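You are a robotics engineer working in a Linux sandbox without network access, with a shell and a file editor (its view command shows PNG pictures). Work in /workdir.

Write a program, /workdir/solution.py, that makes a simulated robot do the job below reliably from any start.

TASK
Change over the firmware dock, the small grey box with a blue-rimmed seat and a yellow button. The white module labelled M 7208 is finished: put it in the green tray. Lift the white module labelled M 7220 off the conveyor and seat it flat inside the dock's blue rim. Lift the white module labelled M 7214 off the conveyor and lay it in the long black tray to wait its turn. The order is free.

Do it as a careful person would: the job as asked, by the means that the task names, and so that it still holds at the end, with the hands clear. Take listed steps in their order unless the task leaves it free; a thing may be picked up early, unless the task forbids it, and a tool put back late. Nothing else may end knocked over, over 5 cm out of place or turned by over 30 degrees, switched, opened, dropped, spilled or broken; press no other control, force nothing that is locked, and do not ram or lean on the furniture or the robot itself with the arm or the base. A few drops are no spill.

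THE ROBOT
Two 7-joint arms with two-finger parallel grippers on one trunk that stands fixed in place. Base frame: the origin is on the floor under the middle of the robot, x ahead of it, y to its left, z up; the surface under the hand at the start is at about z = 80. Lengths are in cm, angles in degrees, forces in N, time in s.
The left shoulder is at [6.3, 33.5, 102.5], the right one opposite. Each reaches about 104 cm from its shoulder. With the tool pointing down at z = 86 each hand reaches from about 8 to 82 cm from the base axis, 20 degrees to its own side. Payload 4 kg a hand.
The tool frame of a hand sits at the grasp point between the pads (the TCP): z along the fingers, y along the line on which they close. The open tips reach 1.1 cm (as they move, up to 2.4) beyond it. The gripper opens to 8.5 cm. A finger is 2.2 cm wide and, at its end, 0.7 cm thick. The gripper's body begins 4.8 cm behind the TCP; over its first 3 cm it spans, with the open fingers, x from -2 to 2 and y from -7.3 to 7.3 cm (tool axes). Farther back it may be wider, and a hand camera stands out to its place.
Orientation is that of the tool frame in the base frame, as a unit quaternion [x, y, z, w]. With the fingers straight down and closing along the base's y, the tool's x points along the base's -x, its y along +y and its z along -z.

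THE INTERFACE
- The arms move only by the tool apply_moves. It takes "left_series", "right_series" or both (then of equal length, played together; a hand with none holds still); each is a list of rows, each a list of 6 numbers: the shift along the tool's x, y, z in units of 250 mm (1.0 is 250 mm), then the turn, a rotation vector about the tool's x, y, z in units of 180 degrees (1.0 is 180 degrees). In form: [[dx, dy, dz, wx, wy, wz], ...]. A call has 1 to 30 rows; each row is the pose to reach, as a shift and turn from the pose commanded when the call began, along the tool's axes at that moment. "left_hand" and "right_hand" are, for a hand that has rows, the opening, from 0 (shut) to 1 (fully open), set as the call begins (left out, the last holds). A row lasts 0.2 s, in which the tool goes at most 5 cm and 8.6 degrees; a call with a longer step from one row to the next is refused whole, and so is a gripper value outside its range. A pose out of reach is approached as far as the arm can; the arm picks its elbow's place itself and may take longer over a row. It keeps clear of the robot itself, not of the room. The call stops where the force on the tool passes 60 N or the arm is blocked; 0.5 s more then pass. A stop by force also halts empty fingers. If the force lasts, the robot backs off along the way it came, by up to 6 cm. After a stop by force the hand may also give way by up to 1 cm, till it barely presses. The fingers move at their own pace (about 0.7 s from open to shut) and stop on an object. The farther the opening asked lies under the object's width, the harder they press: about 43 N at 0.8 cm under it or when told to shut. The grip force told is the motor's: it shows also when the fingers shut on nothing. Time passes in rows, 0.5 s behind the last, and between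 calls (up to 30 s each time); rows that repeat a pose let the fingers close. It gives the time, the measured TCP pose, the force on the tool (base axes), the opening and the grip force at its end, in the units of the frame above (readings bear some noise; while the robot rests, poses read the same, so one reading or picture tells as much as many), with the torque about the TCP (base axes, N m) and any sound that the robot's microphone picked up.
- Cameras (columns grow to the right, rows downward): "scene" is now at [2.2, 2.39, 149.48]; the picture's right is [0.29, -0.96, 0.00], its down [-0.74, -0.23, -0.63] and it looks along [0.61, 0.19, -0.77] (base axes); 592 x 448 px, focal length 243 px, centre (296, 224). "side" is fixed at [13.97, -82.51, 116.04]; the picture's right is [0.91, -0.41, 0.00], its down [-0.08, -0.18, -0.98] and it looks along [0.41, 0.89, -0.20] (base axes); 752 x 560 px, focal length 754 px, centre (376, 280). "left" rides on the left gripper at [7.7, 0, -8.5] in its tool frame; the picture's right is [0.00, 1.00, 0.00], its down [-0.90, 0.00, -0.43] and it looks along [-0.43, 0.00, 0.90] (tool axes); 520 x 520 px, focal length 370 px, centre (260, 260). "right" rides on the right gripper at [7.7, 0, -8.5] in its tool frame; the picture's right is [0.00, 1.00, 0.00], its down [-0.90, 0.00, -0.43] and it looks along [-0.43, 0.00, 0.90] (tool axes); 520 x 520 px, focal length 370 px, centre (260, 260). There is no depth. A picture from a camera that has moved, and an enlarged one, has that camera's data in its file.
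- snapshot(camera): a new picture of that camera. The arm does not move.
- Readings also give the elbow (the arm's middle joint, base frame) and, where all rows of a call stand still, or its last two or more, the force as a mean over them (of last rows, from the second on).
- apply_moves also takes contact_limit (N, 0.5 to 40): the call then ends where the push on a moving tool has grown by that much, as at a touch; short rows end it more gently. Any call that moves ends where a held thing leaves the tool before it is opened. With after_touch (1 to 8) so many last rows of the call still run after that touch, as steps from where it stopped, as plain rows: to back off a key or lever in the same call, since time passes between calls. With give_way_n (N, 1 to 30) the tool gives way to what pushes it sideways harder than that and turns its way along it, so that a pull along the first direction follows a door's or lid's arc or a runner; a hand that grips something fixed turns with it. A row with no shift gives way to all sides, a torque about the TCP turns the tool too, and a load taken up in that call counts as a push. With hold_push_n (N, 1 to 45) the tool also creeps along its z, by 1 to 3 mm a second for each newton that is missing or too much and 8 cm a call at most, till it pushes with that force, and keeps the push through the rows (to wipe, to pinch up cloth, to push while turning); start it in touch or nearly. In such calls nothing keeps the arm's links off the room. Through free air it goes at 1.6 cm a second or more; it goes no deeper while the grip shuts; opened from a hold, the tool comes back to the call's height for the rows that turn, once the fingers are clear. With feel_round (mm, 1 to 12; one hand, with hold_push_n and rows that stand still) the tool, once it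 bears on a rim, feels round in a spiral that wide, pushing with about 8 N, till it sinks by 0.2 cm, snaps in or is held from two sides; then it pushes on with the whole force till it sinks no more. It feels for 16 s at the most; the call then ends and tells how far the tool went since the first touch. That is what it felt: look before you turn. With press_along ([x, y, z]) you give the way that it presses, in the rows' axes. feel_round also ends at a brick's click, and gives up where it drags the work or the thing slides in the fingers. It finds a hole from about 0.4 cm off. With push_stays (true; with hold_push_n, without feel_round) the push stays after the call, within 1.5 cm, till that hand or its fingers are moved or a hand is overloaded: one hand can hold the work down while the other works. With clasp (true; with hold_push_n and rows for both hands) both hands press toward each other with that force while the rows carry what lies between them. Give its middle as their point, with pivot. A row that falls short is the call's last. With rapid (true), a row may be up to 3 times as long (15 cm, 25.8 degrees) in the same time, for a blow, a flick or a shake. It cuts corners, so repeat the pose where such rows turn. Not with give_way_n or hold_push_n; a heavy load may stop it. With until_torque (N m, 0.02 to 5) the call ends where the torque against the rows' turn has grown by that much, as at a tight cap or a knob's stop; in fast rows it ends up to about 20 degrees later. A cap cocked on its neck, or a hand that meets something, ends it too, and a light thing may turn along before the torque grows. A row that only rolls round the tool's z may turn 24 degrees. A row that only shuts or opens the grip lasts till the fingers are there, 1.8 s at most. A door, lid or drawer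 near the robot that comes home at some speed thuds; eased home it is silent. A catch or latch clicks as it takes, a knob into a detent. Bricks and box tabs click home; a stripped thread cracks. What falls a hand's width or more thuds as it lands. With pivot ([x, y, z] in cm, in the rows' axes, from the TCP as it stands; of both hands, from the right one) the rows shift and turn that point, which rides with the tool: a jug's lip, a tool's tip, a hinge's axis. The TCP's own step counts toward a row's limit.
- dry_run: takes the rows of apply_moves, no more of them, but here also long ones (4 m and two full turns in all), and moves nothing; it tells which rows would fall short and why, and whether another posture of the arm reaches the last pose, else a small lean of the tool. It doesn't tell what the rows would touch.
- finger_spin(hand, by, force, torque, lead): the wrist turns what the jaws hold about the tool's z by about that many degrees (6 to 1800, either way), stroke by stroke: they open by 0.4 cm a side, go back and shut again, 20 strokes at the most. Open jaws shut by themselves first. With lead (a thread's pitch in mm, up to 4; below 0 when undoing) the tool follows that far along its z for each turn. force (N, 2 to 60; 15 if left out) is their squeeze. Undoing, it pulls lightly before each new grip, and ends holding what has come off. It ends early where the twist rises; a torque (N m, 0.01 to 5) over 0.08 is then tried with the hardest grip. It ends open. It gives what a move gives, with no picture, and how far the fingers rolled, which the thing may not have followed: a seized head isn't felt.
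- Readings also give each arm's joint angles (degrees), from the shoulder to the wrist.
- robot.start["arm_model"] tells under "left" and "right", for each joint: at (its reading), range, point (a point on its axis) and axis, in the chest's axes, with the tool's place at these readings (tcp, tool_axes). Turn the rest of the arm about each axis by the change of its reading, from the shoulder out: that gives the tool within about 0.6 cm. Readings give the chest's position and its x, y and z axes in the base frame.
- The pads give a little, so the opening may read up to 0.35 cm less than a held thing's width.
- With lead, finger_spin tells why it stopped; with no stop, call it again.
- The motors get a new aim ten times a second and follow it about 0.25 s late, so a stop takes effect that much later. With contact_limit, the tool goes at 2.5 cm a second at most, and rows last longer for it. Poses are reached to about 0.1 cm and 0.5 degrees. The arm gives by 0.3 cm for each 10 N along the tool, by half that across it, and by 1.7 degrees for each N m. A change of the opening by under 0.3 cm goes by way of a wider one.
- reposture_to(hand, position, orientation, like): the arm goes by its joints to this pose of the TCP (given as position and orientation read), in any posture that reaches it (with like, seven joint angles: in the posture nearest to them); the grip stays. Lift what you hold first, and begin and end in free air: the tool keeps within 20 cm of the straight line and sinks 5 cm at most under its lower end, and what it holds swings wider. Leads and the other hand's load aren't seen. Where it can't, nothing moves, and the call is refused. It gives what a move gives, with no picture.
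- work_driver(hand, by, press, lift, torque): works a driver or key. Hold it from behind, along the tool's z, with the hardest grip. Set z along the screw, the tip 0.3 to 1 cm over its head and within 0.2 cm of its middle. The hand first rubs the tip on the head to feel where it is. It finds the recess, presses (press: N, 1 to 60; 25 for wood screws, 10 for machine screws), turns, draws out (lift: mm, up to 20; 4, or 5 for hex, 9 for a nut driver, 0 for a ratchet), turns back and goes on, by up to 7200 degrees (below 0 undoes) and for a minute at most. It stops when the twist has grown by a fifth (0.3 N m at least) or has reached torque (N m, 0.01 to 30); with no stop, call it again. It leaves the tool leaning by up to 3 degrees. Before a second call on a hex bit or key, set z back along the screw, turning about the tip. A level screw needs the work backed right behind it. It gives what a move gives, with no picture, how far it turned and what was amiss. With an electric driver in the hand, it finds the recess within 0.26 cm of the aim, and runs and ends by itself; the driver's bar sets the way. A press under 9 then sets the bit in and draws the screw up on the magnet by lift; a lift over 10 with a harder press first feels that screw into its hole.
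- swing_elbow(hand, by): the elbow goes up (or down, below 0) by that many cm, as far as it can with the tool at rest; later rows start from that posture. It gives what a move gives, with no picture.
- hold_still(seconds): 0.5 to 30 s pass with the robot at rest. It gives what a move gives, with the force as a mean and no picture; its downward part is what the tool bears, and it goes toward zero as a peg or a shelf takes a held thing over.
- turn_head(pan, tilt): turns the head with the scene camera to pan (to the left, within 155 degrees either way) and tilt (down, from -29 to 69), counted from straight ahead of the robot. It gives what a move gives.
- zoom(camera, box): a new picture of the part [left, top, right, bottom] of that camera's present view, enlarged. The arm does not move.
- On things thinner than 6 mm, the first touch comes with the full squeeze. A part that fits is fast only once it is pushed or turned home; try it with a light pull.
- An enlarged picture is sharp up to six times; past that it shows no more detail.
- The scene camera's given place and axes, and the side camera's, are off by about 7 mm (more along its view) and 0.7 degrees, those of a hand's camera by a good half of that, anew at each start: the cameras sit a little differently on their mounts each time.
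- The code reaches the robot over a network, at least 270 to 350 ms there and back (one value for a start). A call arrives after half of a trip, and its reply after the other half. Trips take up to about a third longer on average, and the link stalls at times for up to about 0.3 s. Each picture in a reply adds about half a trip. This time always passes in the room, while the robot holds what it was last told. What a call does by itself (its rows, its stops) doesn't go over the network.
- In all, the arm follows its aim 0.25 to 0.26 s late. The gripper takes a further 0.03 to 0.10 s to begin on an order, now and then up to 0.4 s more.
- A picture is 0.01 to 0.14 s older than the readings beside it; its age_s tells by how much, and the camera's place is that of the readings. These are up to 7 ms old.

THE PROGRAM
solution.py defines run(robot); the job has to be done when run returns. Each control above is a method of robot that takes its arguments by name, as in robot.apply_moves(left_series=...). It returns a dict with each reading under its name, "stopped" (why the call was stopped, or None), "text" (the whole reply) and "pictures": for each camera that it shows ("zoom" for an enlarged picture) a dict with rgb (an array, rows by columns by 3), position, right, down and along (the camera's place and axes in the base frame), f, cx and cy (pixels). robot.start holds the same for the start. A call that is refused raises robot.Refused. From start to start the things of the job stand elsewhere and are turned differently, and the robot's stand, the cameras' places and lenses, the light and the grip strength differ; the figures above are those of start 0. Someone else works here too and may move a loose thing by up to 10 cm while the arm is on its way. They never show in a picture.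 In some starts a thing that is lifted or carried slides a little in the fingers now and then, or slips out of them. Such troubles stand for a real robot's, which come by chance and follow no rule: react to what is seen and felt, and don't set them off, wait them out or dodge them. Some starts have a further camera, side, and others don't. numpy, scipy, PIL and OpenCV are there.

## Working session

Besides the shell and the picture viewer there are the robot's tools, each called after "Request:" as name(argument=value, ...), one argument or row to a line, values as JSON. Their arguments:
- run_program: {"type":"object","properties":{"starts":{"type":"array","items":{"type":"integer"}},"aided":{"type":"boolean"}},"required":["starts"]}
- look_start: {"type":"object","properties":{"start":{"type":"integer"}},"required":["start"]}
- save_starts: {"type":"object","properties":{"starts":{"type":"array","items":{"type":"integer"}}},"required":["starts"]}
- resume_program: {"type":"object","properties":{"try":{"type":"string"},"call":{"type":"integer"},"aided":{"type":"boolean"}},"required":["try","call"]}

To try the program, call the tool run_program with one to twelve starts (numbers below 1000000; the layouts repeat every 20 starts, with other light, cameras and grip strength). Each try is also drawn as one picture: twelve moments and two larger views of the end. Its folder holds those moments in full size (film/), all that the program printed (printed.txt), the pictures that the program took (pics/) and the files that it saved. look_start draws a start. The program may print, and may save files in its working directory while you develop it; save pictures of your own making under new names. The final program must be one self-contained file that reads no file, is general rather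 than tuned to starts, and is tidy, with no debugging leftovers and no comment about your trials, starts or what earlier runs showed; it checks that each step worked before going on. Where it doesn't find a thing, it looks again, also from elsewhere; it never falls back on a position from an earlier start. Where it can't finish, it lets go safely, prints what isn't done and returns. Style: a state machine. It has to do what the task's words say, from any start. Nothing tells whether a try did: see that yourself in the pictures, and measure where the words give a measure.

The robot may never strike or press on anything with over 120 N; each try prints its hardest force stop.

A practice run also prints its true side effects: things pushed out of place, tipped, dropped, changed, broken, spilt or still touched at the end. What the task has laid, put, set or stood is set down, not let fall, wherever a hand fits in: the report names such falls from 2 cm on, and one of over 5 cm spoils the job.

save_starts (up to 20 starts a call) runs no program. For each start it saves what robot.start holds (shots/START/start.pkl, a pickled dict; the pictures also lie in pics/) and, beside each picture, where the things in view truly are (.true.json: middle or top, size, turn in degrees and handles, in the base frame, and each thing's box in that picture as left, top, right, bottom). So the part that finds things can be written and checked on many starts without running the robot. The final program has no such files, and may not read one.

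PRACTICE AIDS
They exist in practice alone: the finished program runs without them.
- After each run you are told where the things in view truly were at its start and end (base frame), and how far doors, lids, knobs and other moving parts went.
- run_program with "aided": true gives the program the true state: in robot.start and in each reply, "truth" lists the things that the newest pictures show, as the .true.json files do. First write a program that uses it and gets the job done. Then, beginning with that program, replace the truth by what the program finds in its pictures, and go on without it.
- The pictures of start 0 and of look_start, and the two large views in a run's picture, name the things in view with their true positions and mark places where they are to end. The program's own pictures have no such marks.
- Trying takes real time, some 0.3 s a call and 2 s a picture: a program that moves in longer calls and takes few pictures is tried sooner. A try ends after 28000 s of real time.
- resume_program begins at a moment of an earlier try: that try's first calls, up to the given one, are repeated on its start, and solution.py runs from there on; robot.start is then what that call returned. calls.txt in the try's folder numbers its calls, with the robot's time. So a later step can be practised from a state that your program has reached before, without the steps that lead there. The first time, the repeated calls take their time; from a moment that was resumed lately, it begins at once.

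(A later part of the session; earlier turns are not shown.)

```bash
cd /workdir; ls; wc -l src/*.py dev/*; cat dev/build.sh; cat src/a_head.py
```

```text
dev
pics
runs
shots
solution.py
src
start0
view
   166 src/a_head.py
   382 src/b_vision.py
   317 src/c_plan.py
   129 src/d_robot.py
   444 src/e_states.py
     0 dev/ba.pkl
    42 dev/ba.py
     6 dev/build.sh
    55 dev/common.py
    67 dev/debug_tail.py
    24 dev/fing.py
    42 dev/probe_lib.py
    19 dev/reach.py
    20 dev/t_face.py
    11 dev/t_face2.py
    15 dev/t_fing.py
    32 dev/t_plan.py
    23 dev/t_scene.py
  1438 dev/vis.py
  3232 total
#!/bin/sh
cd /workdir
cat src/a_head.py src/b_vision.py src/c_plan.py src/d_robot.py src/e_states.py > dev/vis.py
cp dev/vis.py solution.py
[ "$1" = final ] || cat dev/debug_tail.py >> solution.py
python -c "import solution" && rm -rf __pycache__ && wc -l solution.py
"""Change over the firmware dock.

M 7208 goes into the green tray, M 7220 into the dock's seat (bar code toward the end that
the rim's arrow marks) and M 7214 into the long black tray.

The head camera finds things roughly; the hand cameras, calibrated on their own fingers,
measure them and read the labels. A small planner picks the hand and the lean of each
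grasp, and sets a module down on the bench for a new grip where one grip cannot do both
ends of the trip. The state machine is the class Changeover at the end of the file.

Lengths are in cm, angles in degrees; a pose is a 4 x 4 matrix in the base frame.
"""
import itertools
from collections import Counter, namedtuple

import cv2
import numpy as np
from scipy.ndimage import map_coordinates
from scipy.optimize import least_squares
from scipy.spatial.transform import Rotation

GOALS = {"7208": "green tray", "7220": "dock", "7214": "black tray"}

# Sizes of the things. A module's x runs from its label to its vents; the dock's x runs from
# the end marked for the bar code to the yellow button.
BENCH_Z = 80.0
BELT_Z = BENCH_Z + 10.0
MODULE = np.array([5.0, 3.1, 1.5])      # half sizes
FACE_Z = 1.55                           # the print, over a module's middle
YELLOW_BUTTON = (9.0, -1.5)             # in the dock's frame

Holder = namedtuple("Holder", "inner outer floor rim foot")
HOLDERS = {                             # half sizes inside and outside, then heights
    "dock": Holder((5.4, 3.5), (6.6, 4.7), BENCH_Z + 2.5, BENCH_Z + 3.5, BENCH_Z + 2.5),
    "green tray": Holder((6.75, 7.0), (7.25, 7.5), BENCH_Z + 0.4, BENCH_Z + 2.5, BENCH_Z),
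    "black tray": Holder((14.0, 6.25), (14.5, 6.75), BENCH_Z + 0.4, BENCH_Z + 2.2, BENCH_Z),
}

# The bench that the dock is bolted to, as boxes in the dock's frame:
# x from, x to, y from, y to, height over the bench.
BENCH_TOP = (-125.0, 60.0, -35.5, 36.0)
BENCH_MIDDLE = (40.0, -5.0)             # in the base frame: where both hands work at ease
BELT = (-51.0, -15.5, 7.5, 50.0)
FURNITURE = {
    "belt": (-53.5, -12.0, 6.5, 70.0, 10.0),
    "conveyor end": (-53.8, -11.7, 6.2, 8.0, 11.9),
    "belt stop": (-51.0, -15.5, 8.0, 10.2, 11.2),
    "left rail": (-53.8, -50.7, 6.5, 70.0, 11.6),
    "right rail": (-15.8, -11.7, 6.5, 70.0, 11.6),
    "tensioner": (-12.0, -9.7, 6.2, 15.0, 9.0),
    "sensor": (-15.8, -11.0, 16.0, 20.5, 14.6),
    "reflector": (-53.5, -50.7, 15.0, 21.0, 15.2),
    "bridge": (-75.0, -5.0, 50.0, 80.0, 26.0),
    "panel": (-83.5, -56.0, -5.5, 14.0, 10.5),
    "panel display": (-73.5, -57.0, 9.0, 16.0, 12.5),
    "printer": (-70.0, -57.5, 17.0, 38.0, 13.5),
    "scale": (-104.0, -85.0, -6.0, 17.0, 3.0),
    "dock body": (-7.3, 11.3, -6.2, 6.8, 2.5),
    "dock buttons": (7.7, 10.3, -2.8, 3.8, 4.0),
    "board rack": (-6.0, 12.0, 11.0, 38.0, 12.0),
    "reject tray": (13.0, 29.0, -5.0, 19.0, 2.6),
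    "test box": (29.5, 70.0, -1.5, 16.0, 9.0),
}
RAISED_FURNITURE = ("belt", "conveyor end", "belt stop", "left rail", "right rail", "tensioner",
                    "sensor", "reflector")  # a tray may reach in under these

# The arms and hands.
SHOULDERS = {"left": np.array([6.3, 33.5, 102.5]), "right": np.array([6.3, -33.5, 102.5])}
FINGERS_DOWN = np.diag([1.0, -1.0, -1.0])
OPEN_WIDTH, RELEASE_WIDTH, SQUEEZE_WIDTH = 8.5, 7.7, 5.0
LIFT = 3.5                              # the straight way up from a grasp, and down to one
WRIST_LENGTH = 30.95                    # wrist to TCP
UPPER_ARM, FOREARM = 42.1, 31.4
REACH = (29.0, 72.0)                    # usable shoulder-to-wrist distance
CAMERA_PLACE, CAMERA_TILT = (7.7, 0.0, -8.5), 25.53
FINGER = (                              # boxes from a pad's tip, and the spacing of their points
    ((-1.1, 0.0, -1.4), (1.1, 0.7, 0.0), 0.8),
    ((-1.1, 0.0, -4.2), (1.1, 1.35, -1.6), 1.4),
    ((-1.8, 0.0, -6.0), (1.8, 2.4, -4.4), 2.0),
)
HAND_BODY = (                           # likewise, in the tool's frame
    ((-2.0, -7.4, -9.5), (2.0, 7.4, -4.8), 2.5),        # knuckles
    ((-5.4, -1.6, -11.8), (-3.5, 1.6, -8.1), 3.8),      # plug
    ((-3.5, -3.5, -15.0), (3.5, 3.5, -7.5), 3.8),       # body
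    ((6.0, -1.8, -11.2), (10.8, 1.8, -7.7), 3.8),       # hand camera
    ((4.0, -4.6, -16.0), (10.9, 4.6, -13.3), 4.7),      # wrist camera
    ((-4.4, -4.4, -35.0), (4.4, 4.4, -15.0), 5.0),      # wrist
)

# The way of working.
SAFE_Z = BENCH_Z + 28.0                 # from here up a hand may swing freely
LOOK_Z = BENCH_Z + 13.0                 # the lowest that the TCP is when a hand looks round
ELBOW_Z = BENCH_Z + 42.0                # an elbow that has sunk under this is raised
TOUCH = 4.0                             # N
HEAD_POSES = ((0.0, 45.0), (-25.0, 52.0), (25.0, 52.0), (0.0, 62.0))
ALL_YAWS = np.arange(0.0, 360.0, 10.0)
MOST_VISITS = 14                        # to one state, for one module


# ---------------------------------------------------------------------------- geometry

def wrap(angle):
    return (angle + 180.0) % 360.0 - 180.0


def pose(position=(0.0, 0.0, 0.0), rotation=np.eye(3)):
    """A pose, or a stack of poses, from positions and rotation matrices."""
    position = np.asarray(position, float)
    shape = np.broadcast_shapes(position.shape[:-1], rotation.shape[:-2])
    result = np.zeros(shape + (4, 4))
    result[..., :3, :3], result[..., :3, 3], result[..., 3, 3] = rotation, position, 1.0
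    return result


def turn(order, *angles):
    angles = np.stack(np.broadcast_arrays(*angles), -1)
    rotations = Rotation.from_euler(order, angles.reshape(-1, 3), degrees=True).as_matrix()
    return rotations.reshape(angles.shape + (3,))


def level(x, y, z, yaw=0.0):
    return pose(np.stack(np.broadcast_arrays(x, y, z), -1), turn("ZXY", yaw, 0.0, 0.0))


def nudge(change):
    """The pose of a shift and a rotation vector, given as six numbers."""
    return pose(change[:3], Rotation.from_rotvec(change[3:], degrees=True).as_matrix())


def raised(poses, height):
    return pose((0.0, 0.0, height)) @ poses


def transform(poses, points):
    return points @ np.swapaxes(poses[..., :3, :3], -1, -2) + poses[..., None, :3, 3]


def yaw_of(poses):
    return np.degrees(np.arctan2(poses[..., 1, 0], poses[..., 0, 0]))


def tilt_of(frame):
    return np.degrees(np.arccos(np.clip(frame[2, 2], -1.0, 1.0)))


def gap(a, b):
    """Distance and angle between two poses."""
    angle = Rotation.from_matrix(a[:3, :3].T @ b[:3, :3]).magnitude()
    return np.linalg.norm(a[:3, 3] - b[:3, 3]), np.degrees(angle)


def corners(low, high):
    return np.array(list(itertools.product(*zip(low, high))), float)


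def lattice(low, high, spacing):
    """Points that fill a box, its faces included."""
    return np.column_stack(combinations(*(np.linspace(a, b, int(np.ceil((b - a) / spacing)) + 1)
                                          for a, b in zip(low, high))))


def combinations(*values):
    """Every combination of the values, as one array for each argument."""
    return [grid.ravel() for grid in np.meshgrid(*map(np.asarray, values), indexing="ij")]
```

```bash
cd /workdir; cat src/b_vision.py
```

```text
# ------------------------------------------------------------------------------ vision

class View:
    """A picture together with its camera."""

    def __init__(self, picture, camera=None):
        self.picture = picture
        self.rgb = np.asarray(picture["rgb"], np.float32)
        self.grey = self.rgb.mean(axis=2)
        axes = np.column_stack([picture[key] for key in ("right", "down", "along")])
        self.camera = pose(picture["position"], axes) if camera is None else camera
        self.lens = np.array([[picture["f"], 0.0, picture["cx"] - 0.5],
                              [0.0, picture["f"], picture["cy"] - 0.5], [0.0, 0.0, 1.0]])
        self.clear = np.ones(self.grey.shape, np.float32)

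    def project(self, points, camera=None):
        camera = self.camera if camera is None else camera
        rays = transform(np.linalg.inv(camera), points) @ self.lens.T
        return rays[..., :2] / np.maximum(rays[..., 2:], 0.5)

    def hide(self, frame, low, high):
        """Marks what a box covers as not to be trusted."""
        points = transform(frame, lattice(low, high, np.max(np.subtract(high, low)) / 12.0))
        points = points[transform(np.linalg.inv(self.camera), points)[:, 2] > 1.0]
        if len(points):
            cv2.fillConvexPoly(self.clear, cv2.convexHull(self.project(points).astype(np.int32)), 0.0)

    def homography(self, plane, canvas):
        """Maps the pixels of a canvas, laid on the plane, to those of the picture."""
        return self.lens @ (np.linalg.inv(self.camera) @ plane)[:3, [0, 1, 3]] @ canvas.to_plane

    def rectify(self, image, plane, canvas):
        depth = (np.linalg.inv(self.camera) @ plane)[2, 3]
        excess = canvas.step * self.lens[0, 0] / max(depth, 1.0)
        if excess > 1.2:
            image = cv2.GaussianBlur(image, (0, 0), min(0.4 * excess, 5.0))
        return cv2.warpPerspective(image, self.homography(plane, canvas), canvas.size,
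                                   flags=cv2.INTER_LINEAR | cv2.WARP_INVERSE_MAP)


class Canvas:
    """A grid of pixels on a plane, centred on its origin and seen from above."""

    def __init__(self, half_x, half_y, step):
        columns, rows = int(round(half_x / step)), int(round(half_y / step))
        self.step, self.size = step, (2 * columns + 1, 2 * rows + 1)
        self.to_plane = np.array([[step, 0.0, -columns * step], [0.0, -step, rows * step],
                                  [0.0, 0.0, 1.0]])
        self.x, self.y = np.meshgrid(np.arange(-columns, columns + 1) * step,
                                     np.arange(rows, -rows - 1, -1) * step)

    def rectangle(self, half_x, half_y, x=0.0, y=0.0):
        along = np.clip((half_x - abs(self.x - x)) / self.step + 0.5, 0.0, 1.0)
        across = np.clip((half_y - abs(self.y - y)) / self.step + 0.5, 0.0, 1.0)
        return (along * across).astype(np.float32)

    def blur(self, image, sigma):
        return cv2.GaussianBlur(image, (0, 0), sigma / self.step)


def sample(image, pixels):
    return map_coordinates(image, [pixels[..., 1], pixels[..., 0]], output=float, order=1)


def correlate(image, kernel, yaw):
    """Slides the square kernel, turned by yaw, over the image."""
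    size = kernel.shape[0]
    rotation = cv2.getRotationMatrix2D(((size - 1) / 2, (size - 1) / 2), float(yaw), 1.0)
    return cv2.filter2D(image, -1, cv2.warpAffine(kernel, rotation, (size, size)),
                        borderType=cv2.BORDER_CONSTANT)


def peaks(score_at, yaws, plane, canvas, count=1):
    """The best-scoring poses on a plane, at least 4 cm apart, with their scores."""
    best = np.full(canvas.x.shape, -np.inf)
    best_yaw = np.zeros(canvas.x.shape)
    for yaw in yaws:
        score = score_at(yaw)
        best_yaw[score > best] = yaw
        best = np.maximum(best, score)
    found = []
    for _ in range(count):
        at = np.unravel_index(np.argmax(best), best.shape)
        found.append((plane @ level(canvas.x[at], canvas.y[at], 0.0, best_yaw[at]), best[at]))
        best[np.hypot(canvas.x - canvas.x[at], canvas.y - canvas.y[at]) < 4.0] = -np.inf
    return found


def edge(start, end, bright, count):
    """Points on a straight edge, each with a neighbour along it and one on its bright side."""
    points = np.linspace(start, end, count)
    along = np.subtract(end, start) / np.linalg.norm(np.subtract(end, start))
    return np.stack([points, points + 0.05 * along, points + 0.05 * np.asarray(bright)])


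def edge_normals(pixels):
    along = pixels[1] - pixels[0]
    normals = along[:, ::-1] * (1.0, -1.0) / np.linalg.norm(along, axis=1, keepdims=True)
    return normals * np.sign(np.sum(normals * (pixels[2] - pixels[0]), axis=1, keepdims=True))


def fit_edges(view, image, pixels_at, start, spread, searches, contrast):
    """Fits parameters so that the edges pixels_at(parameters) lie on the image's edges.

    Returns the parameters, which edge points are in sight and which were found."""
    image = cv2.GaussianBlur(image, (0, 0), 0.8)
    clear = cv2.erode(view.clear, np.ones((5, 5)), borderValue=0)
    x = np.array(start, float)
    for search in searches:
        pixels = pixels_at(x)
        normals = edge_normals(pixels)
        offsets = np.arange(-search, search + 0.1, 0.25)
        lines = pixels[0][:, None] + offsets[:, None] * normals[:, None]
        rise = sample(image, lines + normals[:, None]) - sample(image, lines - normals[:, None])
        rise *= sample(clear, lines) > 0.99
        pick = np.argmax(rise * np.exp(-0.5 * (offsets / search) ** 2), axis=1)
        weights = np.maximum(rise, 0.0) ** 2 * (abs(offsets - offsets[pick, None]) <= 1.5)
        targets = np.einsum("nk,nkd->nd", weights, lines) / (weights.sum(1)[:, None] + 1e-9)
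        strong = rise[np.arange(len(pick)), pick] > contrast

        def misses(parameters):
            return np.sum((pixels_at(parameters)[0] - targets) * normals, axis=1)

        def residuals(parameters):
            scaled = misses(parameters)[strong] / max(0.7, search / 5.0)
            return np.r_[np.sign(scaled) * np.sqrt(np.log1p(scaled ** 2)),
                         parameters / spread]

        x = least_squares(residuals, x, max_nfev=30).x
    in_sight = sample(clear, pixels_at(x)[0]) > 0.99
    return x, in_sight, in_sight & strong & (abs(misses(x)) < 2.0)


def nominal_mount():
    sine, cosine = np.sin(np.radians(CAMERA_TILT)), np.cos(np.radians(CAMERA_TILT))
    return pose(CAMERA_PLACE, np.array([[0.0, -cosine, -sine], [1.0, 0.0, 0.0],
                                        [0.0, -sine, cosine]]))


def calibrate_mount(picture, width):
    """How a hand camera really sits, from the pads of its open fingers.

    Returns the correction to the camera's pose and the share of pad edges that it explains."""
    view = View(picture, nominal_mount())
    edges = []
    for side in (-1.0, 1.0):
        face, near, far = (side * (width / 2 + depth) for depth in (0.0, 0.17, 0.7))
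        edges += [edge((1.1, near, -2.5), (1.1, near, 0.5), (0, side, 0), 12),
                  edge((1.1, far, -2.5), (1.1, far, -0.4), (0, -side, 0), 10),
                  edge((1.1, near + side * 0.1, -2.68), (1.1, far - side * 0.1, -2.68), (0, 0, 1), 5),
                  edge((-1.1, face, -2.4), (-1.1, face, 0.5), (-1, 0, 0), 12),
                  edge((-0.6, face, 1.06), (0.6, face, 1.06), (0, 0, 1), 12)]
    edges = np.concatenate(edges, axis=1)
    image = 16.0 * np.sqrt(view.grey)
    smooth = cv2.GaussianBlur(image, (0, 0), 1.5)
    normals = edge_normals(view.project(edges))
    shifts = np.column_stack(combinations(*[np.arange(-1.7, 1.71, 0.1)] * 3))
    pixels = view.project(edges[0], view.camera @ pose(shifts))
    rise = sample(smooth, pixels + 2.5 * normals) - sample(smooth, pixels - 2.5 * normals)
    shift = shifts[np.argmax(np.tanh(rise / 25.0).sum(axis=1))]
    change, _, found = fit_edges(view, image, lambda x: view.project(edges, view.camera @ nudge(x)),
                                 np.r_[shift, 0, 0, 0], np.repeat([0.6, 0.25], 3), (4, 3, 2), 6.0)
    return nudge(change), found.mean()


def colour_evidence(view, name):
    """An image that is near 1 where the picture has the holder's colour and near 0 elsewhere."""
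    red, green, blue = np.moveaxis(view.rgb, 2, 0)
    if name == "dock":
        return np.clip((blue - red - 12.0) / 45.0, 0.0, 1.0) * (green > (red + blue) / 2 - 6.0)
    if name == "green tray":
        return np.clip((green - np.maximum(red, blue) - 10.0) / 35.0, 0.0, 1.0)
    bench = np.percentile(view.grey[view.clear > 0], 70) if view.clear.any() else 255.0
    colourless = np.ptp(view.rgb, axis=2) < 35.0
    return np.clip((0.75 * max(bench, 150.0) - view.grey) / (0.3 * max(bench, 150.0)), 0, 1) * colourless


def find_dock(view, plane, half_size):
    """The blue rim with a yellow button beside it; None if there is none."""
    holder = HOLDERS["dock"]
    canvas, patch = Canvas(*half_size, 0.4), Canvas(12.0, 12.0, 0.4)
    plane = raised(plane, holder.rim - plane[2, 3])
    blue = view.rectify(colour_evidence(view, "dock"), plane, canvas)
    yellow = np.clip((view.rgb[..., :2].min(axis=2) - view.rgb[..., 2] - 30.0) / 60.0, 0.0, 1.0)
    yellow = cv2.dilate(view.rectify(yellow, plane, canvas), np.ones((3, 3)))
    outer = patch.rectangle(*holder.outer)
    ring = outer - patch.rectangle(*holder.inner)
    others = patch.rectangle(*np.add(holder.outer, 2.5)) - patch.rectangle(*np.add(holder.outer, 1.0))
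    others += patch.rectangle(3.5, 1.6)
    button = patch.rectangle(0.8, 0.8, *YELLOW_BUTTON)
    rim = ring / ring.sum() - others / others.sum()

    def score_at(yaw):
        return correlate(blue, rim, yaw) * (0.3 + 0.7 * correlate(yellow, button / button.sum(), yaw))

    (found, score), = peaks(score_at, np.arange(0, 360, 6), plane, canvas)
    return raised(found, -holder.rim) if score > 0.2 else None


def find_tray(view, name, plane, half_size):
    """The best match for a tray of known size, of which a part may be hidden; or None."""
    holder = HOLDERS[name]
    canvas, patch = Canvas(*half_size, 0.4), Canvas(19.0, 19.0, 0.4)
    height = (holder.rim + holder.foot) / 2
    plane = raised(plane, height - plane[2, 3])
    evidence = view.rectify((2.0 * colour_evidence(view, name) - 1.0) * view.clear, plane, canvas)
    inside = patch.rectangle(*holder.outer)
    border = patch.rectangle(*np.add(holder.outer, 2.0)) - inside
    tray, bench = np.maximum(evidence, 0.0), np.maximum(-evidence, 0.0)
    remoteness = 0.04 * np.hypot(canvas.x / half_size[0], canvas.y / half_size[1])

    def score_at(yaw):
        match = correlate(tray, inside - 0.7 * border, yaw) - correlate(bench, inside, yaw)
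        return match / inside.sum() - remoteness - 1e-4 * abs(yaw)

    (found, score), = peaks(score_at, np.arange(-90, 90, 3), plane, canvas)
    return raised(found, -height) if score > 0.15 else None


def fit_holder(view, name, guess, play):
    """Refines a holder's pose, known to about `play` cm, on its outline.

    Returns the pose, the length of outline in sight and the share of it that was found."""
    holder = HOLDERS[name]
    eye = (np.linalg.inv(guess) @ view.camera)[:3, 3]
    edges = []
    for axis, side in itertools.product((0, 1), (-1.0, 1.0)):
        out, along = side * np.eye(3)[axis], np.eye(3)[1 - axis]
        middle = out * holder.outer[axis]
        middle[2] = holder.foot if eye @ out > holder.outer[axis] else holder.rim
        half = holder.outer[1 - axis] - 1.0
        edges.append(edge(middle - half * along, middle + half * along, -out, int(4 * half)))
    edges = np.concatenate(edges, axis=1)

    def moved(x):
        return guess @ level(x[0], x[1], 0.0, x[2])

    search = play * view.lens[0, 0] / np.linalg.norm(eye - (0.0, 0.0, holder.rim))
    change, in_sight, found = fit_edges(
        view, colour_evidence(view, name), lambda x: view.project(transform(moved(x), edges)),
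        np.zeros(3), np.array([play, play, 5.0 * play]), np.geomspace(max(search, 3.0), 3.0, 4), 0.15)
    return moved(change), 0.5 * in_sight.sum(), found.sum() / max(in_sight.sum(), 1)


class Face:
    """The print on a module's top: finds it in a picture, measures its pose and reads it."""

    FINE = Canvas(4.6, 2.6, 0.025)
    TOP = pose((0.0, 0.0, FACE_Z))
    FREE = np.array([2.0, 2.0, 4.0, 12.0, 12.0, 15.0])      # how far a fit may shift and turn
    FLAT = np.array([2.0, 2.0, 0.02, 0.1, 0.1, 15.0])
    STROKES = {                         # each character as one line on a grid of 0 to 9
        "M": "00 09 40 50 99 90",
        "0": "40 11 04 05 18 49 59 88 95 94 81 50 40",
        "1": "07 59 50 00 90",
        "2": "07 28 49 79 97 85 22 01 00 90",
        "4": "70 79 69 03 02 92",
        "7": "09 99 66 43 40",
        "8": "45 16 07 29 79 97 86 55 83 92 70 20 02 13 45",
    }

    def __init__(self):
        fine = self.FINE
        common = 0.27 * fine.rectangle(1.95, 0.175, -1.8, 1.235)        # RADIO MODULE
        common += 0.40 * fine.rectangle(1.57, 0.44, -1.8, 0.18)         # bar code
        common += 0.20 * fine.rectangle(1.16, 0.11, -1.8, -0.42)        # its digits
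        common += sum(0.30 * fine.rectangle(0.08, 1.7, 1.8 + 0.45 * k) for k in range(6))
        common += self.glyph("M", -2.99, 0.26)
        self.prints = {label: common + sum(self.glyph(digit, -2.06 + 0.525 * k, 0.165)
                                           for k, digit in enumerate(label)) for label in GOALS}
        self.blank = np.mean(list(self.prints.values()), axis=0)

    def glyph(self, character, x, half_width):
        line = np.array([list(point) for point in self.STROKES[character].split()], float)
        line = (line / 4.5 - 1.0) * (half_width, 0.27) + (x, -1.165)
        pixels = cv2.perspectiveTransform(line[None], np.linalg.inv(self.FINE.to_plane))
        sheet = np.zeros(self.FINE.x.shape, np.uint8)
        cv2.polylines(sheet, np.round(8 * pixels).astype(np.int32), False, 255, 4, cv2.LINE_AA, 3)
        return sheet.astype(np.float32) * (0.75 / 255)

    def template(self, canvas, sigma, image=None):
        image = self.FINE.blur(self.blank if image is None else image, sigma)
        return cv2.warpPerspective(image, np.linalg.inv(self.FINE.to_plane) @ canvas.to_plane,
                                   canvas.size, flags=cv2.INTER_LINEAR | cv2.WARP_INVERSE_MAP)

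    @staticmethod
    def ink(view, plane, canvas):
        """How much darker than its white surroundings each spot is, and where it is white."""
        grey = view.rectify(view.grey, plane, canvas)
        size = 2 * int(0.65 / canvas.step) + 1
        white = cv2.morphologyEx(grey, cv2.MORPH_CLOSE,
                                 cv2.getStructuringElement(cv2.MORPH_ELLIPSE, (size, size)))
        bright = np.clip((white - 110.0) / 40.0, 0.0, 1.0)
        return bright * (1.0 - grey / np.maximum(white, 1.0)), bright

    def candidates(self, view, plane, half_size, yaws, count):
        """Rough poses of faces that lie in the plane."""
        canvas, patch = Canvas(half_size + 5.5, half_size + 5.5, 0.16), Canvas(5.4, 5.4, 0.16)
        ink, bright = self.ink(view, plane, canvas)
        ink = canvas.blur(ink + 0.1 * (1.0 - bright), 0.2)
        area = patch.rectangle(4.4, 2.4)
        area /= area.sum()
        template = self.template(patch, 0.2)
        template = area * (template - np.sum(area * template))
        template /= np.sqrt(np.sum(template ** 2 / np.maximum(area, 1e-9)))

        def score_at(yaw):
            variance = correlate(ink ** 2, area, yaw) - correlate(ink, area, yaw) ** 2
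            return correlate(ink, template, yaw) / np.sqrt(np.maximum(variance, 0.0) + 4e-4)

        return [face for face, score in peaks(score_at, yaws, plane, canvas, count) if score > 0.4]

    def fit(self, view, face, spread):
        """Refines a face's pose; spread tells how far it may shift and turn in its own axes.

        Returns the pose and the correlation with the print."""
        start, match = face, 0.0
        for sigma, step in ((0.3, 0.1), (0.16, 0.08), (0.1, 0.05)):
            canvas, patch = Canvas(6.5, 4.5, step), Canvas(4.4, 2.2, 1.5 * step)
            ink, bright = self.ink(view, face, canvas)
            ink = canvas.blur(ink, sigma)
            points = np.dstack([patch.x, patch.y, 0.0 * patch.x]).reshape(-1, 3)
            to_canvas = np.linalg.inv(view.homography(face, canvas))

            def read(image, change):
                pixels = view.project(transform(face @ nudge(change), points))
                return sample(image, cv2.perspectiveTransform(pixels[None], to_canvas)[0])

            usable = read(canvas.blur(bright, 0.2), np.zeros(6)) > 0.9
            if usable.mean() < 0.55:
                return face, 0.0
            weights = np.where(points[:, 0] > 1.0, 2.0, 1.0)[usable]

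            def normalised(values):
                values = values[usable] * weights
                return (values - values.mean()) / (np.linalg.norm(values - values.mean()) + 1e-6)

            template = normalised(self.template(patch, sigma).ravel())

            def residuals(change):
                total = np.linalg.inv(start) @ face @ nudge(change)
                total = np.r_[total[:3, 3], Rotation.from_matrix(total[:3, :3]).as_rotvec(degrees=True)]
                return np.r_[normalised(read(ink, change)) - template, 0.03 * total / spread]

            change = least_squares(residuals, np.zeros(6), x_scale=np.repeat([0.1, 1.0], 3),
                                   max_nfev=15, ftol=1e-4).x
            match = float(normalised(read(ink, change)) @ template)
            face = face @ nudge(change)
        return face, match

    def read(self, view, module):
        """The label that the digits match clearly best, or None."""
        canvas = Canvas(0.85, 0.52, 0.025)
        digits = level(-0.74, -1.165, 0.0)
        grey = canvas.blur(view.rectify(view.grey, module @ self.TOP @ digits, canvas), 0.03)
        shifted = Canvas(0.58, 0.4, 0.025)
        shifted.to_plane[:2, 2] += digits[:2, 3]
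        scores = {label: max(cv2.matchTemplate(-grey, self.template(shifted, sigma, image),
                                               cv2.TM_CCOEFF_NORMED).max() for sigma in (0.04, 0.07))
                  for label, image in self.prints.items()}
        best, second = sorted(scores, key=scores.get, reverse=True)[:2]
        return best if scores[best] > 0.6 and scores[best] - scores[second] > 0.08 else None

    def find(self, view, plane, half_size, yaws, count):
        """The poses of modules whose middles lie near the plane, the best match first."""
        fits = [self.fit(view, face, self.FREE)
                for face in self.candidates(view, plane @ self.TOP, half_size, yaws, count)]
        modules = []
        for face, match in sorted(fits, key=lambda fit: -fit[1]):
            module = face @ np.linalg.inv(self.TOP)
            if match > 0.75 and all(gap(module, other)[0] > 5.5 for other in modules):
                modules.append(module)
        return modules

    def laid_on(self, view, module, floor):
        """The module's pose given that it lies flat at that height, if it looks so."""
        eye, face = view.camera[:3, 3], (module @ self.TOP)[:3, 3]
        stretch = (floor + MODULE[2] + FACE_Z - eye[2]) / (face[2] - eye[2])
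        if abs(stretch - 1.0) > 0.03 or tilt_of(module) > 5.0 + 0.05 * np.linalg.norm(face - eye):
            return module
        face, match = self.fit(view, level(*(eye + stretch * (face - eye)), yaw_of(module)), self.FLAT)
        return level(*face[:2, 3], floor + MODULE[2], yaw_of(face)) if match > 0.72 else module
```

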